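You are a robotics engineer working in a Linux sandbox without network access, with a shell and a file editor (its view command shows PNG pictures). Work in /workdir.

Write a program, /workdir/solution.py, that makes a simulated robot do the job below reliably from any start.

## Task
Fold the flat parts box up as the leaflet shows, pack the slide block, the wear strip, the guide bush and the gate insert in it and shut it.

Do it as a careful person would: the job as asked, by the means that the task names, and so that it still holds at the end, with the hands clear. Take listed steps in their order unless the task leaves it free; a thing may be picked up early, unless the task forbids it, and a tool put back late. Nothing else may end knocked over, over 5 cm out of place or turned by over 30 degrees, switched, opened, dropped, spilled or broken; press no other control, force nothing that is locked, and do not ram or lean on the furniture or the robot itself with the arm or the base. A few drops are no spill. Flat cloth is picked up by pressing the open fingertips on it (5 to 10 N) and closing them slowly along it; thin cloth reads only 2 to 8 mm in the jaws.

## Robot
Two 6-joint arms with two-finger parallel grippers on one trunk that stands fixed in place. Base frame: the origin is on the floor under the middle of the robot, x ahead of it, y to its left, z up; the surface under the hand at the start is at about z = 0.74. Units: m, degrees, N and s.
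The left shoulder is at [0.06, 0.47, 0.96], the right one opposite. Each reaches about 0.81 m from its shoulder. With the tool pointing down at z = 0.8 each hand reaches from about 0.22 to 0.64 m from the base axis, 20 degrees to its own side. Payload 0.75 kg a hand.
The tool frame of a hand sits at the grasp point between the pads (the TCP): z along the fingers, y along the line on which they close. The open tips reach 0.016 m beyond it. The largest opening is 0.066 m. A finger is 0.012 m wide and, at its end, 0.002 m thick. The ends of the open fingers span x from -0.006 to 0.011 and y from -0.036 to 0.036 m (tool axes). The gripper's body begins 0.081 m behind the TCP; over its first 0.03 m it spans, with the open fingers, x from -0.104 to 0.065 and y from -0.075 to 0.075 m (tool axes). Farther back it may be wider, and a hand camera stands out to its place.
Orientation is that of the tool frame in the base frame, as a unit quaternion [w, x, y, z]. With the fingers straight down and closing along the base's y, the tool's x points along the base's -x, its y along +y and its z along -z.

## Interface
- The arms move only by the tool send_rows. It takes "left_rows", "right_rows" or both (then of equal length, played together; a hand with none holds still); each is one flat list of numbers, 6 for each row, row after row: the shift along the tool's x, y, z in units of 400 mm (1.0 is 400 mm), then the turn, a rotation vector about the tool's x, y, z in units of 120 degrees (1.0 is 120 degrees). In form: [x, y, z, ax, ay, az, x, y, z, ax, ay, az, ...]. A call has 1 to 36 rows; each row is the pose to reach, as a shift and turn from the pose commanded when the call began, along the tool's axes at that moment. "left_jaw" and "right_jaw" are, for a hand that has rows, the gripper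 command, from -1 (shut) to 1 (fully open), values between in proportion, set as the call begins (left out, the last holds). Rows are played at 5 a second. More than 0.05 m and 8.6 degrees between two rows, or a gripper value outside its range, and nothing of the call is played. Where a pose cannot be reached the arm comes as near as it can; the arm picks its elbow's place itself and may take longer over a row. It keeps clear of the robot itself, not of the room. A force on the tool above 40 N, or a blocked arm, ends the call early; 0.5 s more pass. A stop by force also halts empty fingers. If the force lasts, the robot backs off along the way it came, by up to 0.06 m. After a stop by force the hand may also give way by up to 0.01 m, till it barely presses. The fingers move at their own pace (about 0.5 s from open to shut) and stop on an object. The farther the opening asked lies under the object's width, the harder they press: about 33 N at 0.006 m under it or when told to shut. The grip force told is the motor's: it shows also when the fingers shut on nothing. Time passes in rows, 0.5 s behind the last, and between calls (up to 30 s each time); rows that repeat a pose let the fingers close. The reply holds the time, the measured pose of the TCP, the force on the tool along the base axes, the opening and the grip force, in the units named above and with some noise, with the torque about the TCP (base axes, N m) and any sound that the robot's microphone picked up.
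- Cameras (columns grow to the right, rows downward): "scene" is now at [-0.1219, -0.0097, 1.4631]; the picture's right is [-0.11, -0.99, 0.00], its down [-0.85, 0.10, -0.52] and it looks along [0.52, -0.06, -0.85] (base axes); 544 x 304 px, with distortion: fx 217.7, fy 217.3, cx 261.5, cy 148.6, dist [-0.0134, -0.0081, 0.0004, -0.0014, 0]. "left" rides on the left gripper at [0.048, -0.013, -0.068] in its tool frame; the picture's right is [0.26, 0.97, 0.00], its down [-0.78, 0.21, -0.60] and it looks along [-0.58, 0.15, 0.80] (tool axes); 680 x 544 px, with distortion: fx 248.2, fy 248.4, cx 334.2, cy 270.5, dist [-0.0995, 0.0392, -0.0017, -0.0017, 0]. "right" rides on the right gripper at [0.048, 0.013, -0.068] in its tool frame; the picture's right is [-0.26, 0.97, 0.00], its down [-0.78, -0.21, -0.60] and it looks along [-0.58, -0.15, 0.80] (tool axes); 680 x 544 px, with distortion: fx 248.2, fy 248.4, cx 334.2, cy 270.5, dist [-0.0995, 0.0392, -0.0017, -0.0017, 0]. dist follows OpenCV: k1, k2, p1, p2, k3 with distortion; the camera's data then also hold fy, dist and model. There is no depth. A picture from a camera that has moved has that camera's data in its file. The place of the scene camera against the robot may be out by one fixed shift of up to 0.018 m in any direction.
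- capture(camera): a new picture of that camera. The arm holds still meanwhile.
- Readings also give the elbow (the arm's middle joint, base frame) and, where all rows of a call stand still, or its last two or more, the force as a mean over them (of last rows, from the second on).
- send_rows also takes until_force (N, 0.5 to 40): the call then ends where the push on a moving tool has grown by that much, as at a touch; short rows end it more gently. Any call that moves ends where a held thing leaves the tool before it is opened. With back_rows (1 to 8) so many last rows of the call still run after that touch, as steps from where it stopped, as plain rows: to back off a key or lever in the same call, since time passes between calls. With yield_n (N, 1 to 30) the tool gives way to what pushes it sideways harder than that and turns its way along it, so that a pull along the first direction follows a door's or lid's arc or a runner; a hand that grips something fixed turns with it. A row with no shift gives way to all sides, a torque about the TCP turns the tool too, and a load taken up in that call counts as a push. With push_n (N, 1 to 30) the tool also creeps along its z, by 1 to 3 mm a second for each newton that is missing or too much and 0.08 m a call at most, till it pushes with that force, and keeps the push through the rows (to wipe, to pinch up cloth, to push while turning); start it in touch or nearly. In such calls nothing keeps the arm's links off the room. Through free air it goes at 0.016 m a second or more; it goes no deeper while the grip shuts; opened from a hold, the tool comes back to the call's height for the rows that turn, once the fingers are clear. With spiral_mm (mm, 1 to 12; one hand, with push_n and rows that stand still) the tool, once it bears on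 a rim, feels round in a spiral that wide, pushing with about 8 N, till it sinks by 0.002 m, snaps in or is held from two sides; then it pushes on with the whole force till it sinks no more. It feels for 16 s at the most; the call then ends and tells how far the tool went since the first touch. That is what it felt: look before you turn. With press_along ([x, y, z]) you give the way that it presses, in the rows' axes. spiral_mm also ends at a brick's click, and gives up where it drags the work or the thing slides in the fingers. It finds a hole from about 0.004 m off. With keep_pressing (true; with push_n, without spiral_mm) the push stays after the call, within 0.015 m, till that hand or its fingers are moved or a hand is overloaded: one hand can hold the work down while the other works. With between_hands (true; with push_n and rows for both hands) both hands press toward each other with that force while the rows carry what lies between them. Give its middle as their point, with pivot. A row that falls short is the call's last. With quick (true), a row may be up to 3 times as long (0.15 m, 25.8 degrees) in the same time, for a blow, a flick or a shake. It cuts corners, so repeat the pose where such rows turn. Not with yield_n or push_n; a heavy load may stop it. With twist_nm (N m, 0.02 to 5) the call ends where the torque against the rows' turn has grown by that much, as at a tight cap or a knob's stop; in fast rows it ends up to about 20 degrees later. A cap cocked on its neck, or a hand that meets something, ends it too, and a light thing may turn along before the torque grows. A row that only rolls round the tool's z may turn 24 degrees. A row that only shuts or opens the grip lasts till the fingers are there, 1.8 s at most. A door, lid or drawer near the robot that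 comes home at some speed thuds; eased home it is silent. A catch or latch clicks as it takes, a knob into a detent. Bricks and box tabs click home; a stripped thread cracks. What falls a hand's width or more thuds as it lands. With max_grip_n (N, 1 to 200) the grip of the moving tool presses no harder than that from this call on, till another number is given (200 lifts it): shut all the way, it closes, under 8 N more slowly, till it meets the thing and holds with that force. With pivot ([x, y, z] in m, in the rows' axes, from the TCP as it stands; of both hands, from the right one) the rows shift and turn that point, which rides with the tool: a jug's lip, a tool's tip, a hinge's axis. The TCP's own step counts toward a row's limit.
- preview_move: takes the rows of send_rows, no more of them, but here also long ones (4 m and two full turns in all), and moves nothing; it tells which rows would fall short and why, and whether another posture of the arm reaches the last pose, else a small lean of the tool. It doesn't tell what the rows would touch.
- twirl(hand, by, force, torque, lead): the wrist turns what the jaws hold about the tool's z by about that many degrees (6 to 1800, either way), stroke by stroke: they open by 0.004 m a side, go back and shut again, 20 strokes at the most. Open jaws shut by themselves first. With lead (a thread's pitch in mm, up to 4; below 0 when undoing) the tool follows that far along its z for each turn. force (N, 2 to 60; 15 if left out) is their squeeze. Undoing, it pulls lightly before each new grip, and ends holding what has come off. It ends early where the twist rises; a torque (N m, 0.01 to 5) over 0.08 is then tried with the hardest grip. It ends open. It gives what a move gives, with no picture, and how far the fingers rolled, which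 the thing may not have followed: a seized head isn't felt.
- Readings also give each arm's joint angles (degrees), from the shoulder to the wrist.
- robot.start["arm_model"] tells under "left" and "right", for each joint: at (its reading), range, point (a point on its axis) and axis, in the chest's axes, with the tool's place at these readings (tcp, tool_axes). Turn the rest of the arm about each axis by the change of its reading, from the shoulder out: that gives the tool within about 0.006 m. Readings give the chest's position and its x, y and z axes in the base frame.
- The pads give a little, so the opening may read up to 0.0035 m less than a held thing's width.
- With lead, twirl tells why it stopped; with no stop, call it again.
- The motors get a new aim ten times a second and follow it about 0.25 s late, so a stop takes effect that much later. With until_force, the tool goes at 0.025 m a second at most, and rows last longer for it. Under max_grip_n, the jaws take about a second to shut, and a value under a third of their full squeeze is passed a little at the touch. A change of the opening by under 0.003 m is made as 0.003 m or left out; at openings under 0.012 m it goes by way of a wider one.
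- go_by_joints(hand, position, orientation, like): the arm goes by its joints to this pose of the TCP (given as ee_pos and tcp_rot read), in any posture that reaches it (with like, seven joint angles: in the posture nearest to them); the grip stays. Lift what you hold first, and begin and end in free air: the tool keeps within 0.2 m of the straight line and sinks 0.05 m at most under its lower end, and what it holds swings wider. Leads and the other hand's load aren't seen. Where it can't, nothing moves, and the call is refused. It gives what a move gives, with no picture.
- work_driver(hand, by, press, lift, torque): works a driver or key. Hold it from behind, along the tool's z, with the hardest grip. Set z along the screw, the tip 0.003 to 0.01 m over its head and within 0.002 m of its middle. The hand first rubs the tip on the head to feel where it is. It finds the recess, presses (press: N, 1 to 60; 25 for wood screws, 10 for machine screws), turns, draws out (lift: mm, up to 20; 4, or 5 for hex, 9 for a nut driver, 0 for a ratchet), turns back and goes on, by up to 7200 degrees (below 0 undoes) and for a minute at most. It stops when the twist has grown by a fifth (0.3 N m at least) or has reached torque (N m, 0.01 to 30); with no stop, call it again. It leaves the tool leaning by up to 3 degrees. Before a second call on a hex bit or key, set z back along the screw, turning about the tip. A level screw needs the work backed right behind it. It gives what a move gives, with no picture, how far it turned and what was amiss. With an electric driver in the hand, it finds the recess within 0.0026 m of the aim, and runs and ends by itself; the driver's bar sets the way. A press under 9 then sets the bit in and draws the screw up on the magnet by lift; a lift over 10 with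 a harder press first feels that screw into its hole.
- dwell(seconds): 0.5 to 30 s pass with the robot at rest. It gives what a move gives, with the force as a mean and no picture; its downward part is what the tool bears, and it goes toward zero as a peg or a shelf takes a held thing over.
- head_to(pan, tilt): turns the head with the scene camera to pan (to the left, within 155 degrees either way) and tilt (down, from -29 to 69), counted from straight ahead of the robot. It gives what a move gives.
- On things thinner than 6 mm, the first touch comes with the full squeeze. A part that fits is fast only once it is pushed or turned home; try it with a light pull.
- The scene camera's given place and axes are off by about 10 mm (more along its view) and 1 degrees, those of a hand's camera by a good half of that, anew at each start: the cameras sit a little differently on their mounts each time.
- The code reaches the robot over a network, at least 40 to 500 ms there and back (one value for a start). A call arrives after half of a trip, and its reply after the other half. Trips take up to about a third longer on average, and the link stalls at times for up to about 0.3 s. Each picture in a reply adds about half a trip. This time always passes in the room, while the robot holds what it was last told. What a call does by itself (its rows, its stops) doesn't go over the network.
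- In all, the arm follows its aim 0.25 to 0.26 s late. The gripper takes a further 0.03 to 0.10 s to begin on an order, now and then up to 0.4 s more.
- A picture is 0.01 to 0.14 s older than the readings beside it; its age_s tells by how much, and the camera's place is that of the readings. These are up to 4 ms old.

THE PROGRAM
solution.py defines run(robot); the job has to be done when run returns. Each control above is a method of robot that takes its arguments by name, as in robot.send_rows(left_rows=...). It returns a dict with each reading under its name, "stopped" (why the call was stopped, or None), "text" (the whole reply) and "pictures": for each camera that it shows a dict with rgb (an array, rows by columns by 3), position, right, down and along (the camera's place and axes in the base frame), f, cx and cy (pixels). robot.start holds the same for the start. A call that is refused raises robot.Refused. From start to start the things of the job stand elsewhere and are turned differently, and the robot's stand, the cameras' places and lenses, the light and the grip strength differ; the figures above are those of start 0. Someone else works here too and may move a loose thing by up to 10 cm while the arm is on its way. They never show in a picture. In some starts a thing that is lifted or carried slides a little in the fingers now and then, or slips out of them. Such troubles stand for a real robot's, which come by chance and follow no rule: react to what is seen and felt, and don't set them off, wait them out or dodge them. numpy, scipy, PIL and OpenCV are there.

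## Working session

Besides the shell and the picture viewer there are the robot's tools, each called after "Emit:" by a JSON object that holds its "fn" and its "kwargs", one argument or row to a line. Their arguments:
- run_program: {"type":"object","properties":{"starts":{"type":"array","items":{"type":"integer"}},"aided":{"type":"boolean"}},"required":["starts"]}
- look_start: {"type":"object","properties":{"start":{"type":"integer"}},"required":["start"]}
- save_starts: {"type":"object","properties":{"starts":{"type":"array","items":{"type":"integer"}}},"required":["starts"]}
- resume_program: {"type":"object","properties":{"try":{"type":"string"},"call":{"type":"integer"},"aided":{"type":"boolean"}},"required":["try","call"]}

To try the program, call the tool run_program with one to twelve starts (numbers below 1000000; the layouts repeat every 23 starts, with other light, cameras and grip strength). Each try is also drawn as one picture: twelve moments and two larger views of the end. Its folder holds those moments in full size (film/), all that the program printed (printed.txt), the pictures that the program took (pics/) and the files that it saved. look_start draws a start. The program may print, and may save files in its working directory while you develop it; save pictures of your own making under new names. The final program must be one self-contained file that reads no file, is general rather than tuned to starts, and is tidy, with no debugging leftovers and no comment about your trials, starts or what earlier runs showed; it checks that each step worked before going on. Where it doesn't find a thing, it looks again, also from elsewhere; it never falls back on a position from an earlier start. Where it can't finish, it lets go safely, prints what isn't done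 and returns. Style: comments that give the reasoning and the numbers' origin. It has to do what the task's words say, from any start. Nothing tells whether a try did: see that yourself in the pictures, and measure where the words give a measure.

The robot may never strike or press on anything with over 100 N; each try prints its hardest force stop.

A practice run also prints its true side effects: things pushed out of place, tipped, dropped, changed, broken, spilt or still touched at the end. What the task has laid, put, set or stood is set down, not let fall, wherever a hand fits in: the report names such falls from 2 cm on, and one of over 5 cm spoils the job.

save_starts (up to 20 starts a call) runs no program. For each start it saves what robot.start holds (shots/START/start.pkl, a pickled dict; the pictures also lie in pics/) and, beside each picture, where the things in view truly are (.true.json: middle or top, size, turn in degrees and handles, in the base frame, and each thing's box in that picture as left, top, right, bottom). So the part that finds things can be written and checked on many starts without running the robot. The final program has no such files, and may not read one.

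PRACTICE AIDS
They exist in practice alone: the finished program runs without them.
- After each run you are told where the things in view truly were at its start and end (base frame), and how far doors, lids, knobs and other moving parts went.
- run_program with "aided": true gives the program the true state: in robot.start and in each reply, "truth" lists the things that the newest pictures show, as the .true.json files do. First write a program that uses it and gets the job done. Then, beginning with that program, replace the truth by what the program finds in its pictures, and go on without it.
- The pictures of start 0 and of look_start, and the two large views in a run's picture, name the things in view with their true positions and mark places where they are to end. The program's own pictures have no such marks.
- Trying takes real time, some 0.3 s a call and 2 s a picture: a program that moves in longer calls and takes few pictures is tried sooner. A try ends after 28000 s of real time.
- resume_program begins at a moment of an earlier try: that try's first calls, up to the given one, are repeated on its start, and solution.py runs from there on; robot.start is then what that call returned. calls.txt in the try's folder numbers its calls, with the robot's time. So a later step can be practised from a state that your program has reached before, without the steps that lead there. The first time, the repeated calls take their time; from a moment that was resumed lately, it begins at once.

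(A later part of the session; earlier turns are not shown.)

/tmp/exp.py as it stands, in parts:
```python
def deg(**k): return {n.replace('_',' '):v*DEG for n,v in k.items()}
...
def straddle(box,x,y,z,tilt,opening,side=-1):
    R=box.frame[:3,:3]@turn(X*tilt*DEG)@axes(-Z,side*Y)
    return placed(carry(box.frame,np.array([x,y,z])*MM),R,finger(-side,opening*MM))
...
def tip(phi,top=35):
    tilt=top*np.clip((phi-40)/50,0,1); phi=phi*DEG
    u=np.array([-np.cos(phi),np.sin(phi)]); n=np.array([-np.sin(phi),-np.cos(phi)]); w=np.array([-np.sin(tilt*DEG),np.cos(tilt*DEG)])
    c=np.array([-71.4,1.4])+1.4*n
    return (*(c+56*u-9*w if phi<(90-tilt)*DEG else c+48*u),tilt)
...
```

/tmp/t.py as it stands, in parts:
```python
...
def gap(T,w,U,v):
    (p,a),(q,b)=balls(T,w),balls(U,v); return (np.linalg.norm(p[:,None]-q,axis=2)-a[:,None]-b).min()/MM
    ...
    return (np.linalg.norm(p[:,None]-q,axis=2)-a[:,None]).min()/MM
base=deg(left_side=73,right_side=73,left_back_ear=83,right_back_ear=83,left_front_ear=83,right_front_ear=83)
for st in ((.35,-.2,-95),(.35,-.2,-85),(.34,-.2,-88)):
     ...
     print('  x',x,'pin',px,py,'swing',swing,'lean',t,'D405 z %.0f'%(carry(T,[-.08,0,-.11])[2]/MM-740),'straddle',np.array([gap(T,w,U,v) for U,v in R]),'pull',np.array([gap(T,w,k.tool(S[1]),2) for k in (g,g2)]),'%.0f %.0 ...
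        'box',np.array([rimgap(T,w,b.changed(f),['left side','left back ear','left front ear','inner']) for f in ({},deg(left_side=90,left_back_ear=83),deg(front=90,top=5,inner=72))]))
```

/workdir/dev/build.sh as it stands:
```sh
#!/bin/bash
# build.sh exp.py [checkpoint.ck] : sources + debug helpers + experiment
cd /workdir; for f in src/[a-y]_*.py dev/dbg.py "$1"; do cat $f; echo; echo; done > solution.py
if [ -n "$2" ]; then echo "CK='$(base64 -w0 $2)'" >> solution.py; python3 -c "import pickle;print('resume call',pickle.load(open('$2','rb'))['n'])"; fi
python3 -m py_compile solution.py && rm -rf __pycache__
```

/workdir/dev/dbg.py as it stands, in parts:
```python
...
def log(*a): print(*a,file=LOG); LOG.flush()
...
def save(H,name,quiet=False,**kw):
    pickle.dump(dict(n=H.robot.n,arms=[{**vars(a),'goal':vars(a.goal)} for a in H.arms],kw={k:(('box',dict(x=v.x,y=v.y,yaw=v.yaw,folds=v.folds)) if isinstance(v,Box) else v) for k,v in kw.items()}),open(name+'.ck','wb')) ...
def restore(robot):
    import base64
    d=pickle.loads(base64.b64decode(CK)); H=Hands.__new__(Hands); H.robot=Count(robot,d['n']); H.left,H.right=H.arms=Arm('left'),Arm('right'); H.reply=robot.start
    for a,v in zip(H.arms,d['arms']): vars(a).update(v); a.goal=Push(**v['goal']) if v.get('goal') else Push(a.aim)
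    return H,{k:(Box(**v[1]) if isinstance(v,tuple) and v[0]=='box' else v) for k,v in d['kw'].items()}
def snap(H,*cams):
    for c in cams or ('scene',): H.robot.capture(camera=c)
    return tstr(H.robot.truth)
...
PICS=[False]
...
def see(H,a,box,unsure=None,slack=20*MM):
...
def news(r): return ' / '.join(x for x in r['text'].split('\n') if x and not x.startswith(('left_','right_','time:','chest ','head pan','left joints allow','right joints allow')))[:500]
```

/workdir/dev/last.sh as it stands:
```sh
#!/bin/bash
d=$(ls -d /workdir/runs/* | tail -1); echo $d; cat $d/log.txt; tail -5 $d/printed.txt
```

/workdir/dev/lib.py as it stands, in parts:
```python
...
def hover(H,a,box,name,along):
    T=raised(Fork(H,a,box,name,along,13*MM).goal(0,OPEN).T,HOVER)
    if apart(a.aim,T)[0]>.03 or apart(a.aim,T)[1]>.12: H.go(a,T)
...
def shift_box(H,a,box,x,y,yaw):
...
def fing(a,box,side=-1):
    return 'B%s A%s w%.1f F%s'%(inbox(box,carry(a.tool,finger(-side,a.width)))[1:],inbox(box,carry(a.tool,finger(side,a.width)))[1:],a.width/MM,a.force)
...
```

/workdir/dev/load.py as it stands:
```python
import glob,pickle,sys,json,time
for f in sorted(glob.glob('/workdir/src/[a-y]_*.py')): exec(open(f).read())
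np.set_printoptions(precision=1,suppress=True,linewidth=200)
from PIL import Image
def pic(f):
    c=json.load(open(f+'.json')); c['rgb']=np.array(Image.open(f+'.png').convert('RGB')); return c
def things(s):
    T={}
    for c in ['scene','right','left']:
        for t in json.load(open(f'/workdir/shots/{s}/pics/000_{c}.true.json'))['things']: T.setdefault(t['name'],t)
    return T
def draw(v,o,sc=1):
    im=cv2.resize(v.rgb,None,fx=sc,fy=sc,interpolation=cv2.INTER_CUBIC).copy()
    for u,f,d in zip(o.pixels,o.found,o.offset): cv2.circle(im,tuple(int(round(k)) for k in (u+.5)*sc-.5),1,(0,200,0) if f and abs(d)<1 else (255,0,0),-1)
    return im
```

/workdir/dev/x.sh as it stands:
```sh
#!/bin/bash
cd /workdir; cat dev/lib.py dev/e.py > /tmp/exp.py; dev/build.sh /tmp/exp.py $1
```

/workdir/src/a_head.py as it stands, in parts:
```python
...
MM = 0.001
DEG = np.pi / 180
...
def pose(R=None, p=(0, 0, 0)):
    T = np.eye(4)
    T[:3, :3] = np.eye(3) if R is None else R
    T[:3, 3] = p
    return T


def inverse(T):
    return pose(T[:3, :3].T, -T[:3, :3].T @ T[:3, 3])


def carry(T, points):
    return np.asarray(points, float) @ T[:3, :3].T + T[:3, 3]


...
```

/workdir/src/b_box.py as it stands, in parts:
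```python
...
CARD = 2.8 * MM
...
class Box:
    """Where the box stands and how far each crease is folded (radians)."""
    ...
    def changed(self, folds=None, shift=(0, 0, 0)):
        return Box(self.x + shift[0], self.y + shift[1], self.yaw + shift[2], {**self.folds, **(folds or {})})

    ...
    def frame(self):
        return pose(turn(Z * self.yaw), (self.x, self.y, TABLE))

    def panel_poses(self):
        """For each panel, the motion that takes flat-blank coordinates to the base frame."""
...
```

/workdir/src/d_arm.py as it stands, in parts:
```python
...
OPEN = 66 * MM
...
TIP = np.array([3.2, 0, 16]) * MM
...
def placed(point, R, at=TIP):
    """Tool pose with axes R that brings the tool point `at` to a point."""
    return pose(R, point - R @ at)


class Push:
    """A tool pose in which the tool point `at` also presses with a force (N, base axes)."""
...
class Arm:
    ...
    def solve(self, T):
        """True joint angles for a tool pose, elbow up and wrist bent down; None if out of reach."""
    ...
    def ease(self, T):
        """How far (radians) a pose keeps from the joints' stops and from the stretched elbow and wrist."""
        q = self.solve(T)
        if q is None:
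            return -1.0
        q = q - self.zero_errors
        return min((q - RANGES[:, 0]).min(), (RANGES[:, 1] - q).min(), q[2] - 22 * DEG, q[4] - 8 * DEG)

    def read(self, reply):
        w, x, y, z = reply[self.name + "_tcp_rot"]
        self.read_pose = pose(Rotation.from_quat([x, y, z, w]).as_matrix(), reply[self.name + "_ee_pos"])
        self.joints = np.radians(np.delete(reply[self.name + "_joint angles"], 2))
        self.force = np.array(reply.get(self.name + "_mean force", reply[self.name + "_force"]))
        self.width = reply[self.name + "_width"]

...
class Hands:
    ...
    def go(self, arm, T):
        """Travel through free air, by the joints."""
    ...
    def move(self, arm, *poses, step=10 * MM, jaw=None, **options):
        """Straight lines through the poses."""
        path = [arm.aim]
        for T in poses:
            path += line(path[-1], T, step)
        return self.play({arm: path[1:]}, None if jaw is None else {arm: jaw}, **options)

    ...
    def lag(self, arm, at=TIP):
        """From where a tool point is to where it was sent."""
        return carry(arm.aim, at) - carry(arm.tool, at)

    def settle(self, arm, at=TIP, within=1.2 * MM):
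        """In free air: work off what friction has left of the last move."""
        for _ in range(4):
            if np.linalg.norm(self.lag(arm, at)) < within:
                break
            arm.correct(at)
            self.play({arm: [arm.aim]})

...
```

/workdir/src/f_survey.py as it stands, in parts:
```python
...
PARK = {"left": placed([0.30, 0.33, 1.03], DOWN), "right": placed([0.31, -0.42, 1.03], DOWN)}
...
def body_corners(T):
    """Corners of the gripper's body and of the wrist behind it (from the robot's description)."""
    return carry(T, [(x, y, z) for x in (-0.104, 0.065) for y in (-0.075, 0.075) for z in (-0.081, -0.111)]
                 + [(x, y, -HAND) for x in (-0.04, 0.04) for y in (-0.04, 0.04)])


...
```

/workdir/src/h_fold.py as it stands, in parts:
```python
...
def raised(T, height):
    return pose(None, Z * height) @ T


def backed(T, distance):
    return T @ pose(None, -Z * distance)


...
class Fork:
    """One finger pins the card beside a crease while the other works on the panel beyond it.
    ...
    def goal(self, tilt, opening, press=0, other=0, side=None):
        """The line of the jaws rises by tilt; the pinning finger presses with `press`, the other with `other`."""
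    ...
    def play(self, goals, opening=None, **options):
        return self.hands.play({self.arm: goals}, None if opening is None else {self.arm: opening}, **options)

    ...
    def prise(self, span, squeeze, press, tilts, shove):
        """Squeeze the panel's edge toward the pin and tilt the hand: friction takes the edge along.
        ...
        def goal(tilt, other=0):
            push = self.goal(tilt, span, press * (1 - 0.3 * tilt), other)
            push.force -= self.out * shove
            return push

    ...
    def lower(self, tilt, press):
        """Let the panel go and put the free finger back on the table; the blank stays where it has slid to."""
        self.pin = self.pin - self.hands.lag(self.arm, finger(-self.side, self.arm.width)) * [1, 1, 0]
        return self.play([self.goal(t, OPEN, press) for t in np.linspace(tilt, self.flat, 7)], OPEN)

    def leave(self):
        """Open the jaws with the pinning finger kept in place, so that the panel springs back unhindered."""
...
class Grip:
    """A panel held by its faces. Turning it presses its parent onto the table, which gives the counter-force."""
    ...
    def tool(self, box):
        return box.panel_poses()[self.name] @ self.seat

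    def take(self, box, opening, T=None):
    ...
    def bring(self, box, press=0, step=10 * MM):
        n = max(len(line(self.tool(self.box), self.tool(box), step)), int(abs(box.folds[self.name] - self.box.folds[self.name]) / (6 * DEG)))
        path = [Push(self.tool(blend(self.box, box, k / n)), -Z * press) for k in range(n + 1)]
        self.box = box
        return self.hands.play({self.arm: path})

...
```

View /tmp/lay.png

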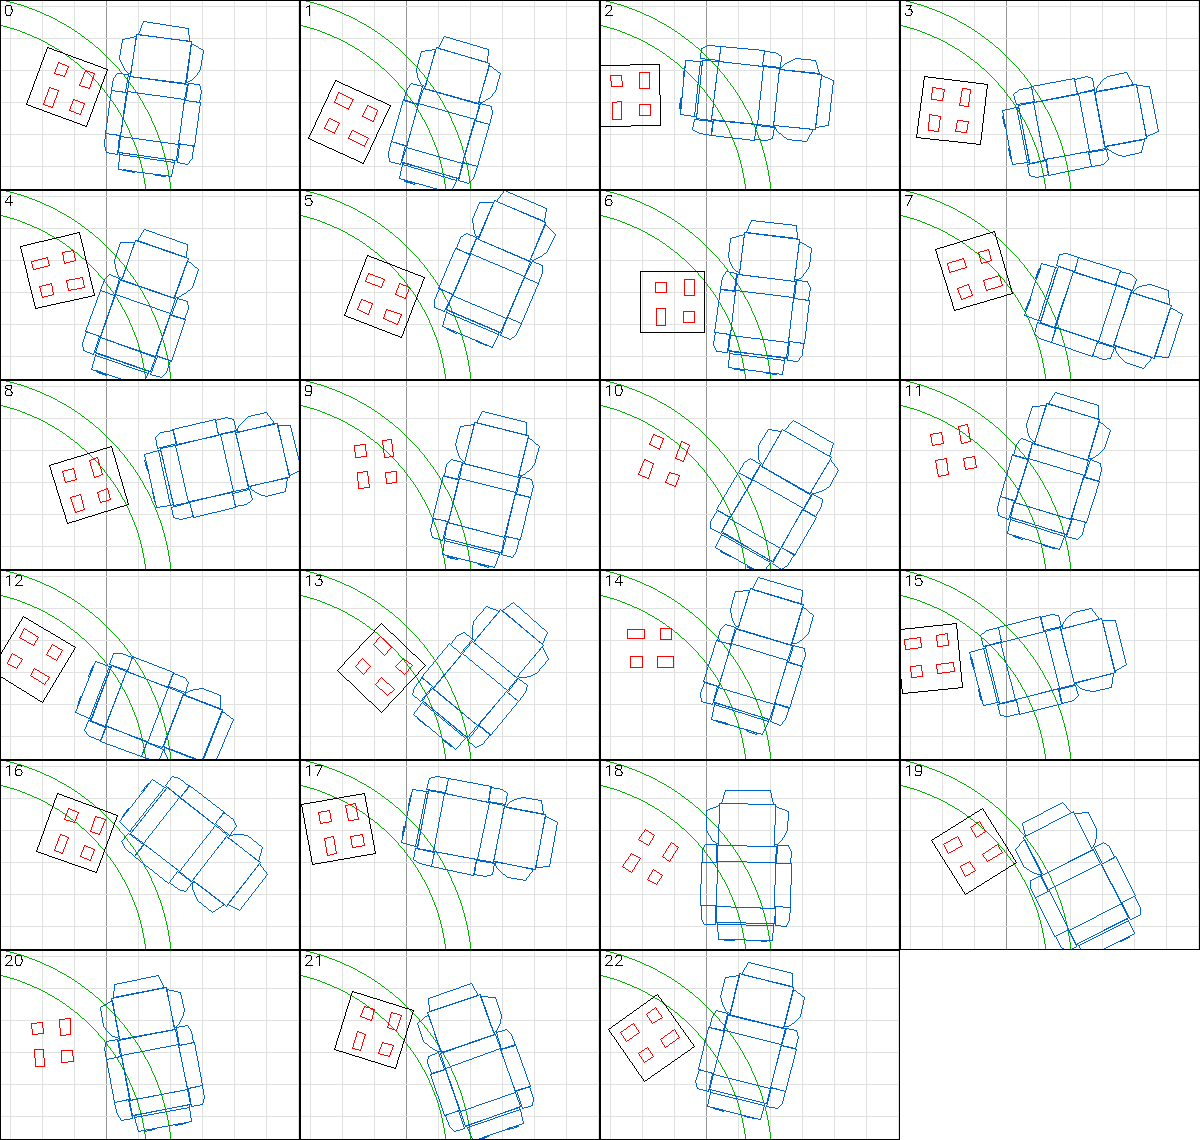

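```bash
cd /workdir; cat > /tmp/t2.py <<'EOF'
src=open('/tmp/t.py').read().split('base=deg')[0]; exec(src)
base=deg(left_side=73,right_side=73,left_back_ear=83,right_back_ear=83,left_front_ear=83,right_front_ear=83)
for st in ((.35,-.2,-95),(.345,-.18,-92),(.345,-.18,-85),(.35,-.185,-90)):
  b=Box(st[0],st[1],st[2]*DEG,base); print(st)
  R=[(straddle(b,20,*tip(ph),66),66) for ph in (0,30,60,85)]+[(straddle(b,20,-79,49,35,34),34),(straddle(b,20,-79,40,0,34),34),(straddle(b,20,-73,15,0,10),10)]
  print('  right ease',np.array([r.ease(U)/DEG for U,_ in R]),'xmin',np.array([body_corners(U)[:,0].min()/MM for U,_ in R]))
  for gy in (0,20):
    for lean in (0,12,20):
      for ang in (90,84,78):
        h=b.changed(deg(left_side=ang))
        g=max((Grip(None,l,'left side',np.array([-.1407+.018,gy*MM,CARD/2]),X*np.cos(lean*DEG)+Y*np.sin(lean*DEG),[h],(s,)) for s in (1,-1)),key=lambda g:-g.tool(h)[:3,0]@b.frame[:3,1])
        T=g.tool(h)
        if g.ease>0: print('  gy',gy,'lean',lean,'ang',ang,'ease %.0f'%(g.ease/DEG),'gap',np.array([gap(T,2,U,v) for U,v in R]))
EOF
python3 /tmp/t2.py
```

```text
(0.35, -0.2, -95)
  right ease [21.4 26.7 24.9 28.1 30.4 31.9 27.2] xmin [174.1 180.9 173.6 150.1 124.3 206.4 200.4]
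  gy 0 lean 12 ang 78 ease 8 gap [  9.8  10.3  22.6  36.9  46.3 -11.8  -5.9]
  gy 0 lean 20 ang 84 ease 4 gap [ -8.5  -4.8  -1.9  11.   31.3 -24.1 -23.7]
  gy 0 lean 20 ang 78 ease 11 gap [  2.6  -3.7   8.5  23.2  40.7 -24.2 -21.7]
  gy 20 lean 12 ang 78 ease 3 gap [21.6 20.3 36.5 49.5 61.8  7.2  9.1]
  gy 20 lean 20 ang 78 ease 8 gap [12.1 15.6 24.9 38.  54.8 -6.8 -2.8]
(0.345, -0.18, -92)
  right ease [22.5 27.8 25.5 28.  30.1 32.9 28.3] xmin [172.8 179.6 172.3 147.5 121.6 205.2 199.2]
  gy 0 lean 0 ang 78 ease 8 gap [25.3 20.  33.3 46.6 60.4 11.   9.4]
  gy 0 lean 12 ang 84 ease 8 gap [ -0.7  -1.1  15.   28.4  39.  -12.2  -8.6]
  gy 0 lean 12 ang 78 ease 14 gap [  9.8  10.3  22.6  36.9  46.3 -11.8  -5.9]
  gy 0 lean 20 ang 90 ease 2 gap [-19.  -11.2 -13.7   1.4  23.9 -34.6 -24.2]
  gy 0 lean 20 ang 84 ease 11 gap [ -8.5  -4.8  -1.9  11.   31.3 -24.1 -23.7]
  gy 0 lean 20 ang 78 ease 16 gap [  2.6  -3.7   8.5  23.2  40.7 -24.2 -21.7]
  gy 20 lean 0 ang 78 ease 3 gap [39.6 33.7 47.  61.7 77.5 22.8 19.8]
  gy 20 lean 12 ang 84 ease 4 gap [13.  10.6 28.1 39.3 55.6  4.7 -2.4]
  gy 20 lean 12 ang 78 ease 12 gap [21.6 20.3 36.5 49.5 61.8  7.2  9.1]
  gy 20 lean 20 ang 84 ease 8 gap [  2.9   6.1  13.   27.6  48.7 -10.2  -4.1]
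  gy 20 lean 20 ang 78 ease 14 gap [12.1 15.6 24.9 38.  54.8 -6.8 -2.8]
(0.345, -0.18, -85)
  right ease [21.6 27.  22.5 22.8 25.1 32.5 27.7] xmin [168.6 175.4 168.1 148.1 122.3 200.9 194.9]
  gy 0 lean 0 ang 84 ease 1 gap [16.4  9.4 23.8 38.3 53.5  2.2 -3.2]
  gy 0 lean 0 ang 78 ease 11 gap [25.3 20.  33.3 46.6 60.4 11.   9.4]
  gy 0 lean 12 ang 84 ease 8 gap [ -0.7  -1.1  15.   28.4  39.  -12.2  -8.6]
  gy 0 lean 12 ang 78 ease 15 gap [  9.8  10.3  22.6  36.9  46.3 -11.8  -5.9]
  gy 0 lean 20 ang 84 ease 10 gap [ -8.5  -4.8  -1.9  11.   31.3 -24.1 -23.7]
  gy 0 lean 20 ang 78 ease 16 gap [  2.6  -3.7   8.5  23.2  40.7 -24.2 -21.7]
  gy 20 lean 0 ang 78 ease 8 gap [39.6 33.7 47.  61.7 77.5 22.8 19.8]
  gy 20 lean 12 ang 84 ease 5 gap [13.  10.6 28.1 39.3 55.6  4.7 -2.4]
  gy 20 lean 12 ang 78 ease 13 gap [21.6 20.3 36.5 49.5 61.8  7.2  9.1]
  gy 20 lean 20 ang 84 ease 8 gap [  2.9   6.1  13.   27.6  48.7 -10.2  -4.1]
  gy 20 lean 20 ang 78 ease 15 gap [12.1 15.6 24.9 38.  54.8 -6.8 -2.8]
(0.35, -0.185, -90)
  right ease [22.1 27.4 24.2 25.8 28.  32.7 28.1] xmin [180.6 187.4 180.1 154.4 128.4 213.  207. ]
  gy 0 lean 0 ang 78 ease 6 gap [25.3 20.  33.3 46.6 60.4 11.   9.4]
  gy 0 lean 12 ang 84 ease 5 gap [ -0.7  -1.1  15.   28.4  39.  -12.2  -8.6]
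  gy 0 lean 12 ang 78 ease 13 gap [  9.8  10.3  22.6  36.9  46.3 -11.8  -5.9]
  gy 0 lean 20 ang 84 ease 9 gap [ -8.5  -4.8  -1.9  11.   31.3 -24.1 -23.7]
  gy 0 lean 20 ang 78 ease 15 gap [  2.6  -3.7   8.5  23.2  40.7 -24.2 -21.7]
  gy 20 lean 0 ang 78 ease 1 gap [39.6 33.7 47.  61.7 77.5 22.8 19.8]
  gy 20 lean 12 ang 84 ease 0 gap [13.  10.6 28.1 39.3 55.6  4.7 -2.4]
  gy 20 lean 12 ang 78 ease 10 gap [21.6 20.3 36.5 49.5 61.8  7.2  9.1]
  gy 20 lean 20 ang 84 ease 6 gap [  2.9   6.1  13.   27.6  48.7 -10.2  -4.1]
  gy 20 lean 20 ang 78 ease 13 gap [12.1 15.6 24.9 38.  54.8 -6.8 -2.8]
```

```bash
cd /workdir; cat >> dev/lib.py <<'EOF'
def hold_left(H,l,box,stand,depth=11,squeeze=10,press=10,gy=8,lean=75):
    held=box.changed(deg(left_side=lean)); there=Box(stand[0],stand[1],stand[2]*DEG,held.folds)
    p=np.array([-.1407+depth*MM,gy*MM,CARD/2])
    h=max((Grip(H,l,'left side',p,X,[held,there],(s,)) for s in (1,-1)),key=lambda h:-h.tool(held)[:3,0]@box.frame[:3,1]); log('left ease',h.ease/DEG)
    H.go(l,raised(backed(h.tool(held),.04),.05)); h.take(held,44*MM); h.bring(there,1)
    R=h.tool(there)[:3,:3]; p[0]-=depth*MM/2
    path=[Push(placed(carry(there.changed(deg(left_side=t)).panel_poses()['left side'],p),R,TIP-Z*depth*MM/2),-Z*f) for t,f in zip([lean,lean,lean,80,85,90,90,90],[3,5,press,press,press,press,press,press])]
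    H.play({l:path},{l:0},max_grip_n=squeeze)
    log('held',snap(H,'left'),H.lag(l)/MM,l.width/MM,l.force,news(H.reply))
    return there.changed(deg(left_side=90))
EOF
cat > dev/e.py <<'EOF'
def run(robot):
    H,kw=restore(robot); box=kw['box']; a=H.right; l=H.left
    x=25
    H.go(a,PARK['right'])
    box=hold_left(H,l,box,(.35,-.18,-90))
    H.go(a,raised(straddle(box,x,-128,0,0,66),.12))
    box=see(H,a,box)
    save(H,'held',box=box)
    Yb=box.frame[:3,1]
    H.move(a,straddle(box,x,-143,60,0,66),straddle(box,x,-142,35,0,66),straddle(box,x,-135,6,0,66),step=15*MM); H.settle(a); log(fing(a,box))
    def st(*a_,jaw=None,f=0,d=0,**o):
        assert H.play({a:[Push(straddle(box,x,*w),Yb*f-Z*d) for w in a_]},None if jaw is None else {a:jaw*MM},**o); log(snap(H,'right'),fing(a,box),H.lag(l)/MM,news(H.reply))
    st((-134,0,0,66),(-131,0,0,66),(-128,0,0,66),(-128,0,0,66),f=3,d=2)
    def tip2(ph):
        y,z,t=tip(ph); k=np.clip((70-ph)/30,0,1); return y,z+7.6*k,t
    st(*[(*tip2(ph),66) for ph in np.arange(0,31,3)],f=4)
    st(*[(*tip2(ph),66) for ph in np.arange(34,83,4)],f=2)
    y,z,_=tip(82)
    save(H,'upright',box=box)
    st(*[(y,z,35,w) for w in (40,34)],jaw=34,f=1)
    assert a.width<.04
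    st(*[(y,z-3*k/6,35-18*k/6,34) for k in range(1,7)],f=1)
    st(*[(y,z-3-3*k/6,17-17*k/6,34) for k in range(1,7)],f=1)
    st(*[(y+3,z,0,24) for z in (38,33,28)],jaw=24,f=1)
    st(*[(-74,z,0,15) for z in (25,22,18)],jaw=15,f=1)
    save(H,'hook',box=box)
    st(*[(-72.8,15,0,10)]*5,jaw=0,max_grip_n=15)
    st(*[(-72.8,15,0,10)]*5,jaw=0,max_grip_n=200)
    save(H,'squeezed',box=box)
EOF
dev/x.sh runs/032_start0/hem.ck
```

```text
resume call 268
```

Emit:
{"fn": "resume_program", "kwargs": {
  "try": "032_start0",
  "call": 268,
  "aided": true
}}

```text
start 0: the program crashed; ended at 411 s after 1 calls; force stops 0; side effects: none; picture: runs/042_start0/film.png
truly, at the start (base frame, m): flat parts box middle [0.352, -0.146, 0.741], turned -98.0 degrees; slide block middle [0.473, 0.059, 0.761], turned 160.0 degrees; flat parts box inside top [0.354, -0.146, 0.743], turned -98.0 degrees; wear strip middle [0.417, 0.172, 0.76], turned 160.0 degrees; guide bush middle [0.387, 0.091, 0.761], turned 160.0 degrees; gate insert middle [0.503, 0.14, 0.76], turned 160.0 degrees; flat parts box right side middle [0.336, -0.261, 0.741], turned to 0.0 degrees (shut 90.0, open 0.0); flat parts box back wall middle [0.448, -0.159, 0.741], turned to -0.0 degrees (shut 90.0, open 0.0); flat parts box right back ear middle [0.431, -0.274, 0.741], turned to 0.0 degrees (shut 90.0, open 0.0); flat parts box front wall middle [0.257, -0.132, 0.741], turned to -0.0 degrees (shut 90.0, open 0.0); flat parts box right front ear middle [0.239, -0.247, 0.741], turned to -0.0 degrees (shut 90.0, open 0.0); grey kit board middle [0.449, 0.123, 0.746], turned 160.0 degrees; flat parts box wall top middle [0.23, -0.128, 0.741], turned to -0.0 degrees (shut 90.0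, open 0.0); flat parts box left side middle [0.369, -0.031, 0.741], turned to 0.0 degrees (shut 90.0, open 0.0); flat parts box lid middle [0.538, -0.172, 0.741], turned to 0.0 degrees (shut 90.0, open 0.0); flat parts box right lid wing middle [0.526, -0.277, 0.741], turned to 0.0 degrees (shut 90.0, open 0.0)
truly, at the end (base frame, m): flat parts box middle [0.357, -0.203, 0.742], turned -96.0 degrees; slide block middle [0.473, 0.059, 0.761], turned 160.0 degrees; flat parts box inside top [0.359, -0.203, 0.743], turned -96.0 degrees; wear strip middle [0.417, 0.172, 0.76], turned 160.0 degrees; guide bush middle [0.387, 0.091, 0.761], turned 160.0 degrees; gate insert middle [0.503, 0.14, 0.76], turned 160.0 degrees; flat parts box right side middle [0.347, -0.302, 0.765], turned to 71.9 degrees (shut 90.0, open 0.0); flat parts box right front ear middle [0.279, -0.267, 0.774], turned to 82.8 degrees (shut 90.0, open 0.0); flat parts box right back ear middle [0.421, -0.283, 0.773], turned to 83.2 degrees (shut 90.0, open 0.0); flat parts box inner wall middle [0.225, -0.189, 0.766], turned to 71.9 degrees (shut 90.0, open 0.0); flat parts box front wall middle [0.262, -0.193, 0.742], turned to 0.1 degrees (shut 90.0, open 0.0); flat parts box right lid wing middle [0.536, -0.327, 0.742], turned to 0.3 degrees (shut 90.0, open 0.0); flat parts box wall top middle [0.234, -0.19, 0.742], turned to 5.1 degrees (shut 90.0, open 0.0); flat parts box back wall middle [0.453, -0.213, 0.742], turned to -0.0 degrees (shut 90.0, open 0.0); grey kit board middle [0.449, 0.123, 0.746], turned 160.0 degrees; flat parts box left front ear middle [0.293, -0.126, 0.773], turned to 83.5 degrees (shut 90.0, open 0.0)
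truly, parts that move: flat parts box right side turns from 90 (shut) to 0 (open) degrees: 0 at the start, 0 to 71.9 on the way, 71.9 at the end; flat parts box back wall turns from 90 (shut) to 0 (open) degrees: -0 at the start, -0 to -0 on the way, -0 at the end; flat parts box right back ear turns from 90 (shut) to 0 (open) degrees: 0 at the start, 0 to 83.2 on the way, 83.2 at the end; flat parts box front wall turns from 90 (shut) to 0 (open) degrees: -0 at the start, -0 to 0.1 on the way, 0.1 at the end; flat parts box right front ear turns from 90 (shut) to 0 (open) degrees: -0 at the start, -0 to 82.8 on the way, 82.8 at the end; flat parts box wall top turns from 90 (shut) to 0 (open) degrees: -0 at the start, -0 to 5.1 on the way, 5.1 at the end; flat parts box left side turns from 90 (shut) to 0 (open) degrees: 0 at the start, 0 to 74.3 on the way, 74.3 at the end; flat parts box lid turns from 90 (shut) to 0 (open) degrees: 0 at the start, 0 to 0 on the way, 0 at the end
Traceback (most recent call last):
  File "solution.py", line 1180, in run
    box=hold_left(H,l,box,(.35,-.18,-90))
  File "solution.py", line 1170, in hold_left
    H.go(l,raised(backed(h.tool(held),.04),.05)); h.take(held,44*MM); h.bring(there,1)
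    ~~~~^^^^^^^^^^^^^^^^^^^^^^^^^^^^^^^^^^^^^^^^
  File "solution.py", line 491, in go
    order = arm.order_for(T)
  File "solution.py", line 445, in order_for
    raise GiveUp(f"the {self.name} hand cannot reach {np.round(T[:3, 3], 3)}")
<run_path>.GiveUp: the left hand cannot reach [ 0.4 -0.1  0.9]
```

```bash
cd /workdir; dev/last.sh | cut -c1-300 | head -70
```

```text
/workdir/runs/042_start0
left ease -57.29577951308232
  File "solution.py", line 491, in go
    order = arm.order_for(T)
  File "solution.py", line 445, in order_for
    raise GiveUp(f"the {self.name} hand cannot reach {np.round(T[:3, 3], 3)}")
<run_path>.GiveUp: the left hand cannot reach [ 0.4 -0.1  0.9]
```

```bash
cd /workdir; python3 - <<'EOF'
s=open('dev/lib.py').read()
s=s.replace("held=box.changed(deg(left_side=lean)); there=Box(stand[0],stand[1],stand[2]*DEG,held.folds)","held=box.changed(deg(left_side=66)); there=Box(stand[0],stand[1],stand[2]*DEG,{**held.folds,'left side':lean*DEG})")
open('dev/lib.py','w').write(s)
EOF
dev/x.sh runs/032_start0/hem.ck
```

```text
resume call 268
```

Emit:
{"fn": "resume_program", "kwargs": {
  "try": "032_start0",
  "call": 268,
  "aided": true
}}

```text
start 0: the program crashed; ended at 442 s after 22 calls; force stops 0; side effects: rb inner is still touched; rb left side is still touched; picture: runs/043_start0/film.png
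truly, at the start (base frame, m): flat parts box middle [0.352, -0.146, 0.741], turned -98.0 degrees; slide block middle [0.473, 0.059, 0.761], turned 160.0 degrees; flat parts box inside top [0.354, -0.146, 0.743], turned -98.0 degrees; wear strip middle [0.417, 0.172, 0.76], turned 160.0 degrees; guide bush middle [0.387, 0.091, 0.761], turned 160.0 degrees; gate insert middle [0.503, 0.14, 0.76], turned 160.0 degrees; flat parts box right side middle [0.336, -0.261, 0.741], turned to 0.0 degrees (shut 90.0, open 0.0); flat parts box back wall middle [0.448, -0.159, 0.741], turned to -0.0 degrees (shut 90.0, open 0.0); flat parts box right back ear middle [0.431, -0.274, 0.741], turned to 0.0 degrees (shut 90.0, open 0.0); flat parts box front wall middle [0.257, -0.132, 0.741], turned to -0.0 degrees (shut 90.0, open 0.0); flat parts box right front ear middle [0.239, -0.247, 0.741], turned to -0.0 degrees (shut 90.0, open 0.0); grey kit board middle [0.449, 0.123, 0.746], turned 160.0 degrees; flat parts box wall top middle [0.23, -0.128, 0.741], turned to -0.0 degrees (shut 90.0, open 0.0); flat parts box left side middle [0.369, -0.031, 0.741], turned to 0.0 degrees (shut 90.0, open 0.0); flat parts box lid middle [0.538, -0.172, 0.741], turned to 0.0 degrees (shut 90.0, open 0.0); flat parts box right lid wing middle [0.526, -0.277, 0.741], turned to 0.0 degrees (shut 90.0, open 0.0)
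truly, at the end (base frame, m): flat parts box middle [0.409, -0.169, 0.769], turned -77.0 degrees; slide block middle [0.473, 0.059, 0.761], turned 160.0 degrees; flat parts box inside top [0.41, -0.168, 0.77], turned -77.0 degrees; wear strip middle [0.417, 0.172, 0.76], turned 160.0 degrees; guide bush middle [0.387, 0.091, 0.761], turned 160.0 degrees; gate insert middle [0.503, 0.14, 0.76], turned 160.0 degrees; flat parts box inner wall middle [0.282, -0.187, 0.805], turned to 67.2 degrees (shut 90.0, open 0.0); flat parts box left side middle [0.388, -0.077, 0.765], turned to 90.7 degrees (shut 90.0, open 0.0); flat parts box wall top middle [0.289, -0.193, 0.781], turned to 5.2 degrees (shut 90.0, open 0.0); flat parts box front wall middle [0.315, -0.189, 0.774], turned to 13.8 degrees (shut 90.0, open 0.0); flat parts box right front ear middle [0.344, -0.247, 0.821], turned to 65.4 degrees (shut 90.0, open 0.0); flat parts box left front ear middle [0.324, -0.12, 0.773], turned to 83.9 degrees (shut 90.0, open 0.0); flat parts box back wall middle [0.502, -0.147, 0.771], turned to 4.7 degrees (shut 90.0, open 0.0); flat parts box right side middle [0.429, -0.254, 0.821], turned to 72.0 degrees (shut 90.0, open 0.0); flat parts box right back ear middle [0.492, -0.212, 0.821], turned to 83.2 degrees (shut 90.0, open 0.0); flat parts box left lid wing middle [0.57, -0.024, 0.749], turned to 2.4 degrees (shut 90.0, open 0.0)
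truly, parts that move: flat parts box right side turns from 90 (shut) to 0 (open) degrees: 0 at the start, 0 to 72 on the way, 72 at the end; flat parts box back wall turns from 90 (shut) to 0 (open) degrees: -0 at the start, -0 to 4.8 on the way, 4.7 at the end; flat parts box right back ear turns from 90 (shut) to 0 (open) degrees: 0 at the start, 0 to 83.2 on the way, 83.2 at the end; flat parts box front wall turns from 90 (shut) to 0 (open) degrees: -0 at the start, -0 to 13.8 on the way, 13.8 at the end; flat parts box right front ear turns from 90 (shut) to 0 (open) degrees: -0 at the start, -0 to 82.8 on the way, 65.4 at the end; flat parts box wall top turns from 90 (shut) to 0 (open) degrees: -0 at the start, -0 to 6.3 on the way, 5.2 at the end; flat parts box left side turns from 90 (shut) to 0 (open) degrees: 0 at the start, 0 to 90.9 on the way, 90.7 at the end; flat parts box lid turns from 90 (shut) to 0 (open) degrees: 0 at the start, 0 to 0 on the way, 0 at the end
Traceback (most recent call last):
  File "solution.py", line 1195, in run
    st(*[(y,z,35,w) for w in (40,34)],jaw=34,f=1)
    ~~^^^^^^^^^^^^^^^^^^^^^^^^^^^^^^^^^^^^^^^^^^^
  File "solution.py", line 1187, in st
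    assert H.play({a:[Push(straddle(box,x,*w),Yb*f-Z*d) for w in a_]},None if jaw is None else {a:jaw*MM},**o); log(snap(H,'right'),fing(a,box),H.lag(l)/MM,news(H.reply))
           ~~~~~~^^^^^^^^^^^^^^^^^^^^^^^^^^^^^^^^^^^^^^^^^^^^^^^^^^^^^^^^^^^^^^^^^^^^^^^^^^^^^^^^^^^^^^^^^^^^^
AssertionError
```

```bash
cd /workdir; dev/last.sh | cut -c1-300 | head -70
```

```text
/workdir/runs/043_start0
left ease 11.096420750386855
   grip width 1.8 [-2.5  3.9  1.8] [-0.2  0.9 -0.4]
held [358 -184 741 y-91 t0] LS=78 LBE=83 LFE=84 WT=5 IW=72 RBE=83 RFE=83 [-3.1 -7.2  2.8] 2.4 [-8.6 14.  13.3] 
seen [350.4 -184.0 y-90.4] RS=73 LS=89 WT=5 IW=71 RBE=82 LBE=84 RFE=83 LFE=83 fit 0.73 | true [358 -184 741 y-91 t0] LS=78 LBE=83 LFE=84 RFE=83 IW=72 WT=5 RS=72
  CHEAT [350.5 -183.9 y-90.4] RS=73 LS=79 WT=5 IW=72 RBE=82 LBE=83 RFE=83 LFE=83 fit 0.85
  ck 282
CHECKPOINT held 282 t=427
B[-135.5    6.3] A[-69.7   5.9] w65.8 F[-3.9 -5.   3.8]
[358 -184 741 y-91 t0] LS=77 WT=6 IW=79 RFE=83 LBE=83 LFE=84 RS=72 RBE=83 B[-128.5    2. ] A[-63.4   2.6] w65.1 F[-14.1  -9.9  20. ] [-3.7 -7.2  3.3] 
[371 -183 755 y-87 t9] LS=83 FW=6 IW=79 WT=6 RFE=83 LBE=83 LFE=84 RS=72 BW=3 RBE=83 B[-113.3   25.6] A[-47.2  26.5] w66.1 F[-3.1  0.1 -7.9] [-9.3 -9.2  3.4] 
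[400 -172 769 y-80 t18] LS=91 IW=78 WT=6 FW=13 RFE=75 LBE=83 LFE=84 RS=71 BW=5 RBE=83 B[-79.5  47.9] A[-22.   80.4] w66.1 F[-3.4  1.7 -2. ] [-26.  -17.9   4.2] 
CHECKPOINT upright 289 t=440
   STOP right hand out of reach, approached as far as the arm can: row 1 (row 1: the arm would meet the robot's body; short by 0.005 m and 1.0 degrees)
    ~~^^^^^^^^^^^^^^^^^^^^^^^^^^^^^^^^^^^^^^^^^^^
  File "solution.py", line 1187, in st
    assert H.play({a:[Push(straddle(box,x,*w),Yb*f-Z*d) for w in a_]},None if jaw is None else {a:jaw*MM},**o); log(snap(H,'right'),fing(a,box),H.lag(l)/MM,news(H.reply))
           ~~~~~~^^^^^^^^^^^^^^^^^^^^^^^^^^^^^^^^^^^^^^^^^^^^^^^^^^^^^^^^^^^^^^^^^^^^^^^^^^^^^^^^^^^^^^^^^^^^^
AssertionError
```

```bash
cd /workdir
cut -c1-220 runs/032_start0/log.txt; awk '/^def run/,/^CK=/' runs/032_start0/solution.py | grep -v '^CK='; awk '/^def run/,/^CK=/' runs/031_start0/solution.py | grep -v '^CK=';  awk '/^def run/,/^CK=/' runs/028_start0/solution.py | grep -v '^CK='
```

```text
shift by left side 31.376826352838243
seen [396.6 -243.5 y-97.6] RS=74 LS=75 RBE=84 LBE=84 RFE=84 LFE=84 fit 0.96 | true [402 -246 742 y-98 t0] LS=74 LFE=84 LBE=83 RFE=83 RBE=84 RS=72
  ck 206
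   grip width 2.1 [2.2 1.6 7.4] [-2.3  1.7 -0.7]
seen [374.4 -267.3 y-149.2] RS=74 LS=75 RBE=84 LBE=83 RFE=84 LFE=84 fit 0.96 | true [380 -268 742 y-149 t0] LS=74 LBE=83 LFE=84 RFE=83 RBE=84 RS=72
  ck 218
seen [370.9 -266.0 y-149.3] RS=74 LS=75 RBE=84 LBE=83 RFE=85 LFE=85 fit 0.82 | true [380 -268 742 y-149 t0] LFE=84 RFE=83 LS=74 RS=72 LBE=83 RBE=84
  ck 221
      squeezed (span 62.5) A (-11.6 2.2) B (49.9 -0.8) w 61.6 g 8.2 [-1.7 13.3 19. ] 
      tilted A (-25.3 2.5) B (34.4 10.1) w 60.2 g 7.7 [-2.5  8.6 15.6] 
      tilted A (-31.4 2.9) B (17.4 33.0) w 57.4 g 8.5 [-3.2  6.5 29.3] 
      squeezed (span 60.5) A (-11.6 2.5) B (48.8 -0.2) w 60.5 g 8.6 [ 1.   8.9 16.7] 
      tilted A (-19.5 3.4) B (23.1 36.9) w 54.2 g 5.4 [-4.9  4.1 20.7] 
   pump stop None [-4.9  4.1 20.7]
seen [402.2 -283.5 y-140.6] RS=74 LS=76 WT=11 IW=9 RBE=84 LBE=83 RFE=85 LFE=85 fit 0.90 | true [411 -286 742 y-141 t0] IW=17 WT=4 LFE=84 RFE=83 LS=74 RS=72 LBE=83 RBE=83
  CHEAT [402.2 -283.5 y-140.5] RS=74 LS=75 WT=4 IW=17 RBE=83 LBE=83 RFE=84 LFE=84 fit 0.88
  ck 234
ease 27.239052485618355
   grip width 6.6 [-0.2  2.6  6.7] [-1.8  1.   0.1]
   risen width 2.4 [ 2.9  5.7 -1.3] [-5.3  3.5 -3. ] [391.8 -270.8 y-140.5] RS=74 LS=75 WT=24 IW=24 RBE=83 LBE=83 RFE=84 LFE=84
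[410 -284 742 y-141 t0] IW=34 WT=9 LFE=84 RFE=83 LS=74 RS=72 LBE=83 RBE=83
[404 -276 742 y-140 t0] IW=138 WT=6 LFE=84 RFE=83 LS=74 RS=72 LBE=83 RBE=83 [-1.8 -3.  12.1] [-7.   7.1  0.3]
[406 -283 752 y-139 t5] IW=102 WT=9 FW=4 LFE=84 RFE=83 LS=74 RS=72 LBE=83 RBE=83 BW=2 [ 8.8  3.9 -4.8] [1.1 1.9 2.7]
[431 -315 759 y-139 t9] IW=118 FW=6 WT=10 LFE=84 RFE=83 LS=74 RS=72 LBE=83 RBE=83 BW=5 [-7.8 -1.7  3.1] [0.9 5.4 4.8]
[409 -285 754 y-140 t6] IW=94 WT=8 FW=4 LFE=84 RFE=83 LS=74 RS=72 LBE=83 RBE=83 BW=4 [ 8.9  4.7 -4.4] [-0.7  0.5 -0.3]
seen [402.3 -283.1 y-140.0] RS=74 LS=75 FW=2 WT=36 IW=39 RBE=83 LBE=83 RFE=83 LFE=84 fit 0.88 | true [410 -285 741 y-140 t0] IW=72 LFE=84 RFE=83 WT=5 LS=74 RS=72 LBE=83 RBE=83
  CHEAT [402.2 -283.8 y-140.0] RS=72 LS=75 WT=5 IW=71 RBE=83 LBE=83 RFE=83 LFE=83 fit 0.89
  ck 255
shift by left side 30.11289812253293
seen [403.8 -283.4 y-140.2] RS=73 LS=74 WT=4 IW=71 RBE=83 LBE=83 RFE=83 LFE=84 fit 0.93 | true [410 -285 741 y-140 t0] LS=74 LFE=84 LBE=83 IW=72 WT=5 RFE=83 RBE=83 RS=72
  ck 258
   grip width 2.1 [-3.2 -1.4  7.7] [2.3 2.6 1.2]
seen [350.4 -200.5 y-95.7] RS=73 LS=75 WT=4 IW=70 RBE=83 LBE=83 RFE=83 LFE=84 fit 0.96 | true [357 -203 742 y-96 t0] LS=74 LFE=84 LBE=83 IW=72 WT=5 RFE=83 RBE=83 RS=72
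  ck 268
CHECKPOINT hem 268 t=407
def run(robot):
    H,kw=restore(robot); box=kw['box']; a=H.right; l=H.left
    box=shift_box(H,a,box,.37,-.27,-150)
    box=raise_panel(H,a,box,'top',0)
    h=(box.folds['top']+box.folds['inner'])/2+14*DEG
    S=[box.changed(s) for s in (dict(top=h,inner=h),deg(top=45,inner=45),deg(top=72,inner=72),deg(front=92,top=26,inner=26))]
    g=edge_grip(H,a,'inner',0,S); log('ease',g.ease/DEG)
    g.scoop(box,S[0]); log(snap(H,'right'))
    for s,N in ((deg(top=72,inner=72),3),(deg(front=40,top=40,inner=40),1),(deg(front=92,top=26,inner=26),2),(deg(front=45,top=34,inner=34),0)):
        g.bring(g.box.changed(s),N); log(snap(H,'right'),a.force,H.lag(a)/MM)
    g.release(44*MM); box=see(H,a,g.box,{'front':(10*DEG,70*DEG),'top':(10*DEG,50*DEG)})
    box=shift_box(H,a,box,.35,-.20,-95)
    save(H,'hem',box=box)


def run(robot):
    H,kw=restore(robot); box=kw['box']; a=H.right
    name='left side'
    box=raise_panel(H,a,box,name,0)
    g0=box.changed({name:box.folds[name]+27*DEG})
    g=edge_grip(H,a,name,0,[g0,g0.changed({name:90*DEG}),g0.changed({name:135*DEG})]); log('ease',g.ease/DEG)
    g.scoop(box,g0.folds[name]); log(snap(H,'right'))
    g.bend(90*DEG,2); log(snap(H,'right'),a.force)
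    g.bend(140*DEG); log(snap(H,'right'),a.force,H.lag(a)/MM)
    g.bend(85*DEG,1); g.bring(Box(.40,-.25,-95*DEG,g.box.folds),1,15*MM); g.bend(76*DEG,0); g.release()
    box=g.box; hover(H,a,box,name,0); box=see(H,a,box,{name:(30*DEG,90*DEG)})
    for name,press in (('right back ear',4),('right front ear',2),('left front ear',4),('left back ear',6)):
        box=ear(H,a,box,name,press)


def run(robot):
    H,kw=restore(robot); box=kw['box']; a=H.right
    OFF[:]=[-.007,.0005,0]
    for p in [(10,18,3,0,0),(16,18,3,0,0),(24,18,3,0,0),(10,18,3,0,6),(10,18,3,3,0),(16,18,3,3,0),(24,18,3,3,0),(16,18,3,3,6),(16,12,3,2,6),(24,12,3,2,0),(24,12,3,4,6),(200,12,3,3,0),(16,8,3,3,4),(10,18,3,0,0)]:
        box=trial(H,a,box,'left side',0,*p)
```

```bash
cd /workdir; cat >> dev/lib.py <<'EOF'
def pump_front(H,a,box,shove=6):
    ridge=carry(inverse(box.frame)@box.panel_poses()['inner'],[0,-.1274,0]); reach=-ridge[1]-.0714
    fork=Fork(H,a,box,'front',0,min(OPEN-2.5*MM-reach,20*MM)); span=fork.inset+reach; log('inset %.1f span %.1f'%(fork.inset/MM,span/MM))
    T=fork.goal(fork.flat,OPEN).T; out=pose(None,fork.out*18*MM)
    H.move(a,out@raised(T,70*MM),out@raised(T,(12+56*np.sin(box.folds['front']))*MM),step=15*MM,jaw=OPEN); H.move(a,raised(T,7*MM)); H.settle(a)
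    (fork.play([T,fork.goal(fork.flat,OPEN,9,2),fork.goal(fork.flat,OPEN,18,3)]) and
     fork.prise(span,10,19,[(-1,1,3,5,7.5,10),range(13,38,3)],shove) and fork.lower(37*DEG,10) and fork.prise(span-2*MM,7,15,[range(2,43,4)],shove/2))
    log('   pump stop',H.reply['stopped'],a.force)
    fork.leave()
def hold_ear(H,l,box,press=14,lean=33,s=30):
    name='left back ear'; shut=box.changed(deg(left_side=91))
    p=np.array([-.123,.068+s*MM,CARD/2]); inward=X*np.cos(lean*DEG)+Y*np.sin(lean*DEG)
    h=max((Grip(H,l,name,p,inward,[shut],(k,)) for k in (1,-1)),key=lambda h:-h.tool(shut)[2,0]); log('left ease',h.ease/DEG,l.solve(h.tool(shut))/DEG)
    R=h.tool(shut)[:3,:3]
    def T(t): return placed(carry(box.changed(deg(left_side=t)).panel_poses()[name],p),R)
    t0=box.folds['left side']/DEG
    H.go(l,raised(backed(T(t0),.04),.04)); h.take(box,26*MM,T(t0))
    H.play({l:[Push(T(t),-Z*f) for t,f in zip(np.r_[t0,np.linspace(t0,91,4),91,91],[3,5,7,9,11,press,press])]})
    log('held',snap(H,'left'),H.lag(l)/MM,l.width/MM,l.force,news(H.reply))
    return shut
EOF
cat > dev/e.py <<'EOF'
def run(robot):
    H,kw=restore(robot); box=kw['box']; a=H.right; l=H.left
    PICS[0]=True
    hover(H,a,box,'front',0); box=see(H,a,box)
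    pump_front(H,a,box)
    box=see(H,a,box,{'front':(0,60*DEG)},slack=28*MM)
    box=shift_box(H,a,box,.355,-.18,-85)
    save(H,'stand',box=box)
    H.go(a,raised(straddle(box,10,-128,0,0,66),.13))
    box=hold_ear(H,l,box)
    box=see(H,a,box)
    save(H,'held',box=box)
EOF
dev/x.sh runs/032_start0/255.ck
```

```text
resume call 255
```

Emit:
{"fn": "resume_program", "kwargs": {
  "try": "032_start0",
  "call": 255,
  "aided": true
}}

```text
start 0: the program ran to its end; ended at 456 s after 48 calls; force stops 0; side effects: rb left back ear is still touched; picture: runs/044_start0/film.png
truly, at the start (base frame, m): flat parts box middle [0.352, -0.146, 0.741], turned -98.0 degrees; slide block middle [0.473, 0.059, 0.761], turned 160.0 degrees; flat parts box inside top [0.354, -0.146, 0.743], turned -98.0 degrees; wear strip middle [0.417, 0.172, 0.76], turned 160.0 degrees; guide bush middle [0.387, 0.091, 0.761], turned 160.0 degrees; gate insert middle [0.503, 0.14, 0.76], turned 160.0 degrees; flat parts box right side middle [0.336, -0.261, 0.741], turned to 0.0 degrees (shut 90.0, open 0.0); flat parts box back wall middle [0.448, -0.159, 0.741], turned to -0.0 degrees (shut 90.0, open 0.0); flat parts box right back ear middle [0.431, -0.274, 0.741], turned to 0.0 degrees (shut 90.0, open 0.0); flat parts box front wall middle [0.257, -0.132, 0.741], turned to -0.0 degrees (shut 90.0, open 0.0); flat parts box right front ear middle [0.239, -0.247, 0.741], turned to -0.0 degrees (shut 90.0, open 0.0); grey kit board middle [0.449, 0.123, 0.746], turned 160.0 degrees; flat parts box wall top middle [0.23, -0.128, 0.741], turned to -0.0 degrees (shut 90.0, open 0.0); flat parts box left side middle [0.369, -0.031, 0.741], turned to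 0.0 degrees (shut 90.0, open 0.0); flat parts box lid middle [0.538, -0.172, 0.741], turned to 0.0 degrees (shut 90.0, open 0.0); flat parts box right lid wing middle [0.526, -0.277, 0.741], turned to 0.0 degrees (shut 90.0, open 0.0)
truly, at the end (base frame, m): flat parts box middle [0.363, -0.181, 0.741], turned -85.0 degrees; slide block middle [0.473, 0.059, 0.761], turned 160.0 degrees; flat parts box inside top [0.365, -0.181, 0.743], turned -85.0 degrees; wear strip middle [0.417, 0.172, 0.76], turned 160.0 degrees; guide bush middle [0.387, 0.091, 0.761], turned 160.0 degrees; gate insert middle [0.503, 0.14, 0.76], turned 160.0 degrees; flat parts box left back ear middle [0.429, -0.109, 0.769], turned to 84.1 degrees (shut 90.0, open 0.0); flat parts box left side middle [0.356, -0.087, 0.766], turned to 83.5 degrees (shut 90.0, open 0.0); flat parts box back wall middle [0.459, -0.174, 0.741], turned to 0.2 degrees (shut 90.0, open 0.0); flat parts box inner wall middle [0.247, -0.191, 0.789], turned to 72.3 degrees (shut 90.0, open 0.0); flat parts box wall top middle [0.244, -0.191, 0.763], turned to 5.5 degrees (shut 90.0, open 0.0); flat parts box right front ear middle [0.297, -0.259, 0.774], turned to 82.6 degrees (shut 90.0, open 0.0); flat parts box left lid wing middle [0.544, -0.061, 0.742], turned to 0.8 degrees (shut 90.0, open 0.0); flat parts box front wall middle [0.27, -0.189, 0.752], turned to 24.2 degrees (shut 90.0, open 0.0); flat parts box left front ear middle [0.287, -0.122, 0.769], turned to 83.3 degrees (shut 90.0, open 0.0); flat parts box right back ear middle [0.441, -0.249, 0.773], turned to 83.0 degrees (shut 90.0, open 0.0)
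truly, parts that move: flat parts box right side turns from 90 (shut) to 0 (open) degrees: 0 at the start, 0 to 72.2 on the way, 71.8 at the end; flat parts box back wall turns from 90 (shut) to 0 (open) degrees: -0 at the start, -0.5 to 4.7 on the way, 0.2 at the end; flat parts box right back ear turns from 90 (shut) to 0 (open) degrees: 0 at the start, 0 to 83.6 on the way, 83 at the end; flat parts box front wall turns from 90 (shut) to 0 (open) degrees: -0 at the start, -0.2 to 53.2 on the way, 24.2 at the end; flat parts box right front ear turns from 90 (shut) to 0 (open) degrees: -0 at the start, -0 to 83.2 on the way, 82.6 at the end; flat parts box wall top turns from 90 (shut) to 0 (open) degrees: -0 at the start, -0 to 17.4 on the way, 5.5 at the end; flat parts box left side turns from 90 (shut) to 0 (open) degrees: 0 at the start, 0 to 88.4 on the way, 83.5 at the end; flat parts box lid turns from 90 (shut) to 0 (open) degrees: 0 at the start, 0 to 0 on the way, 0 at the end
```

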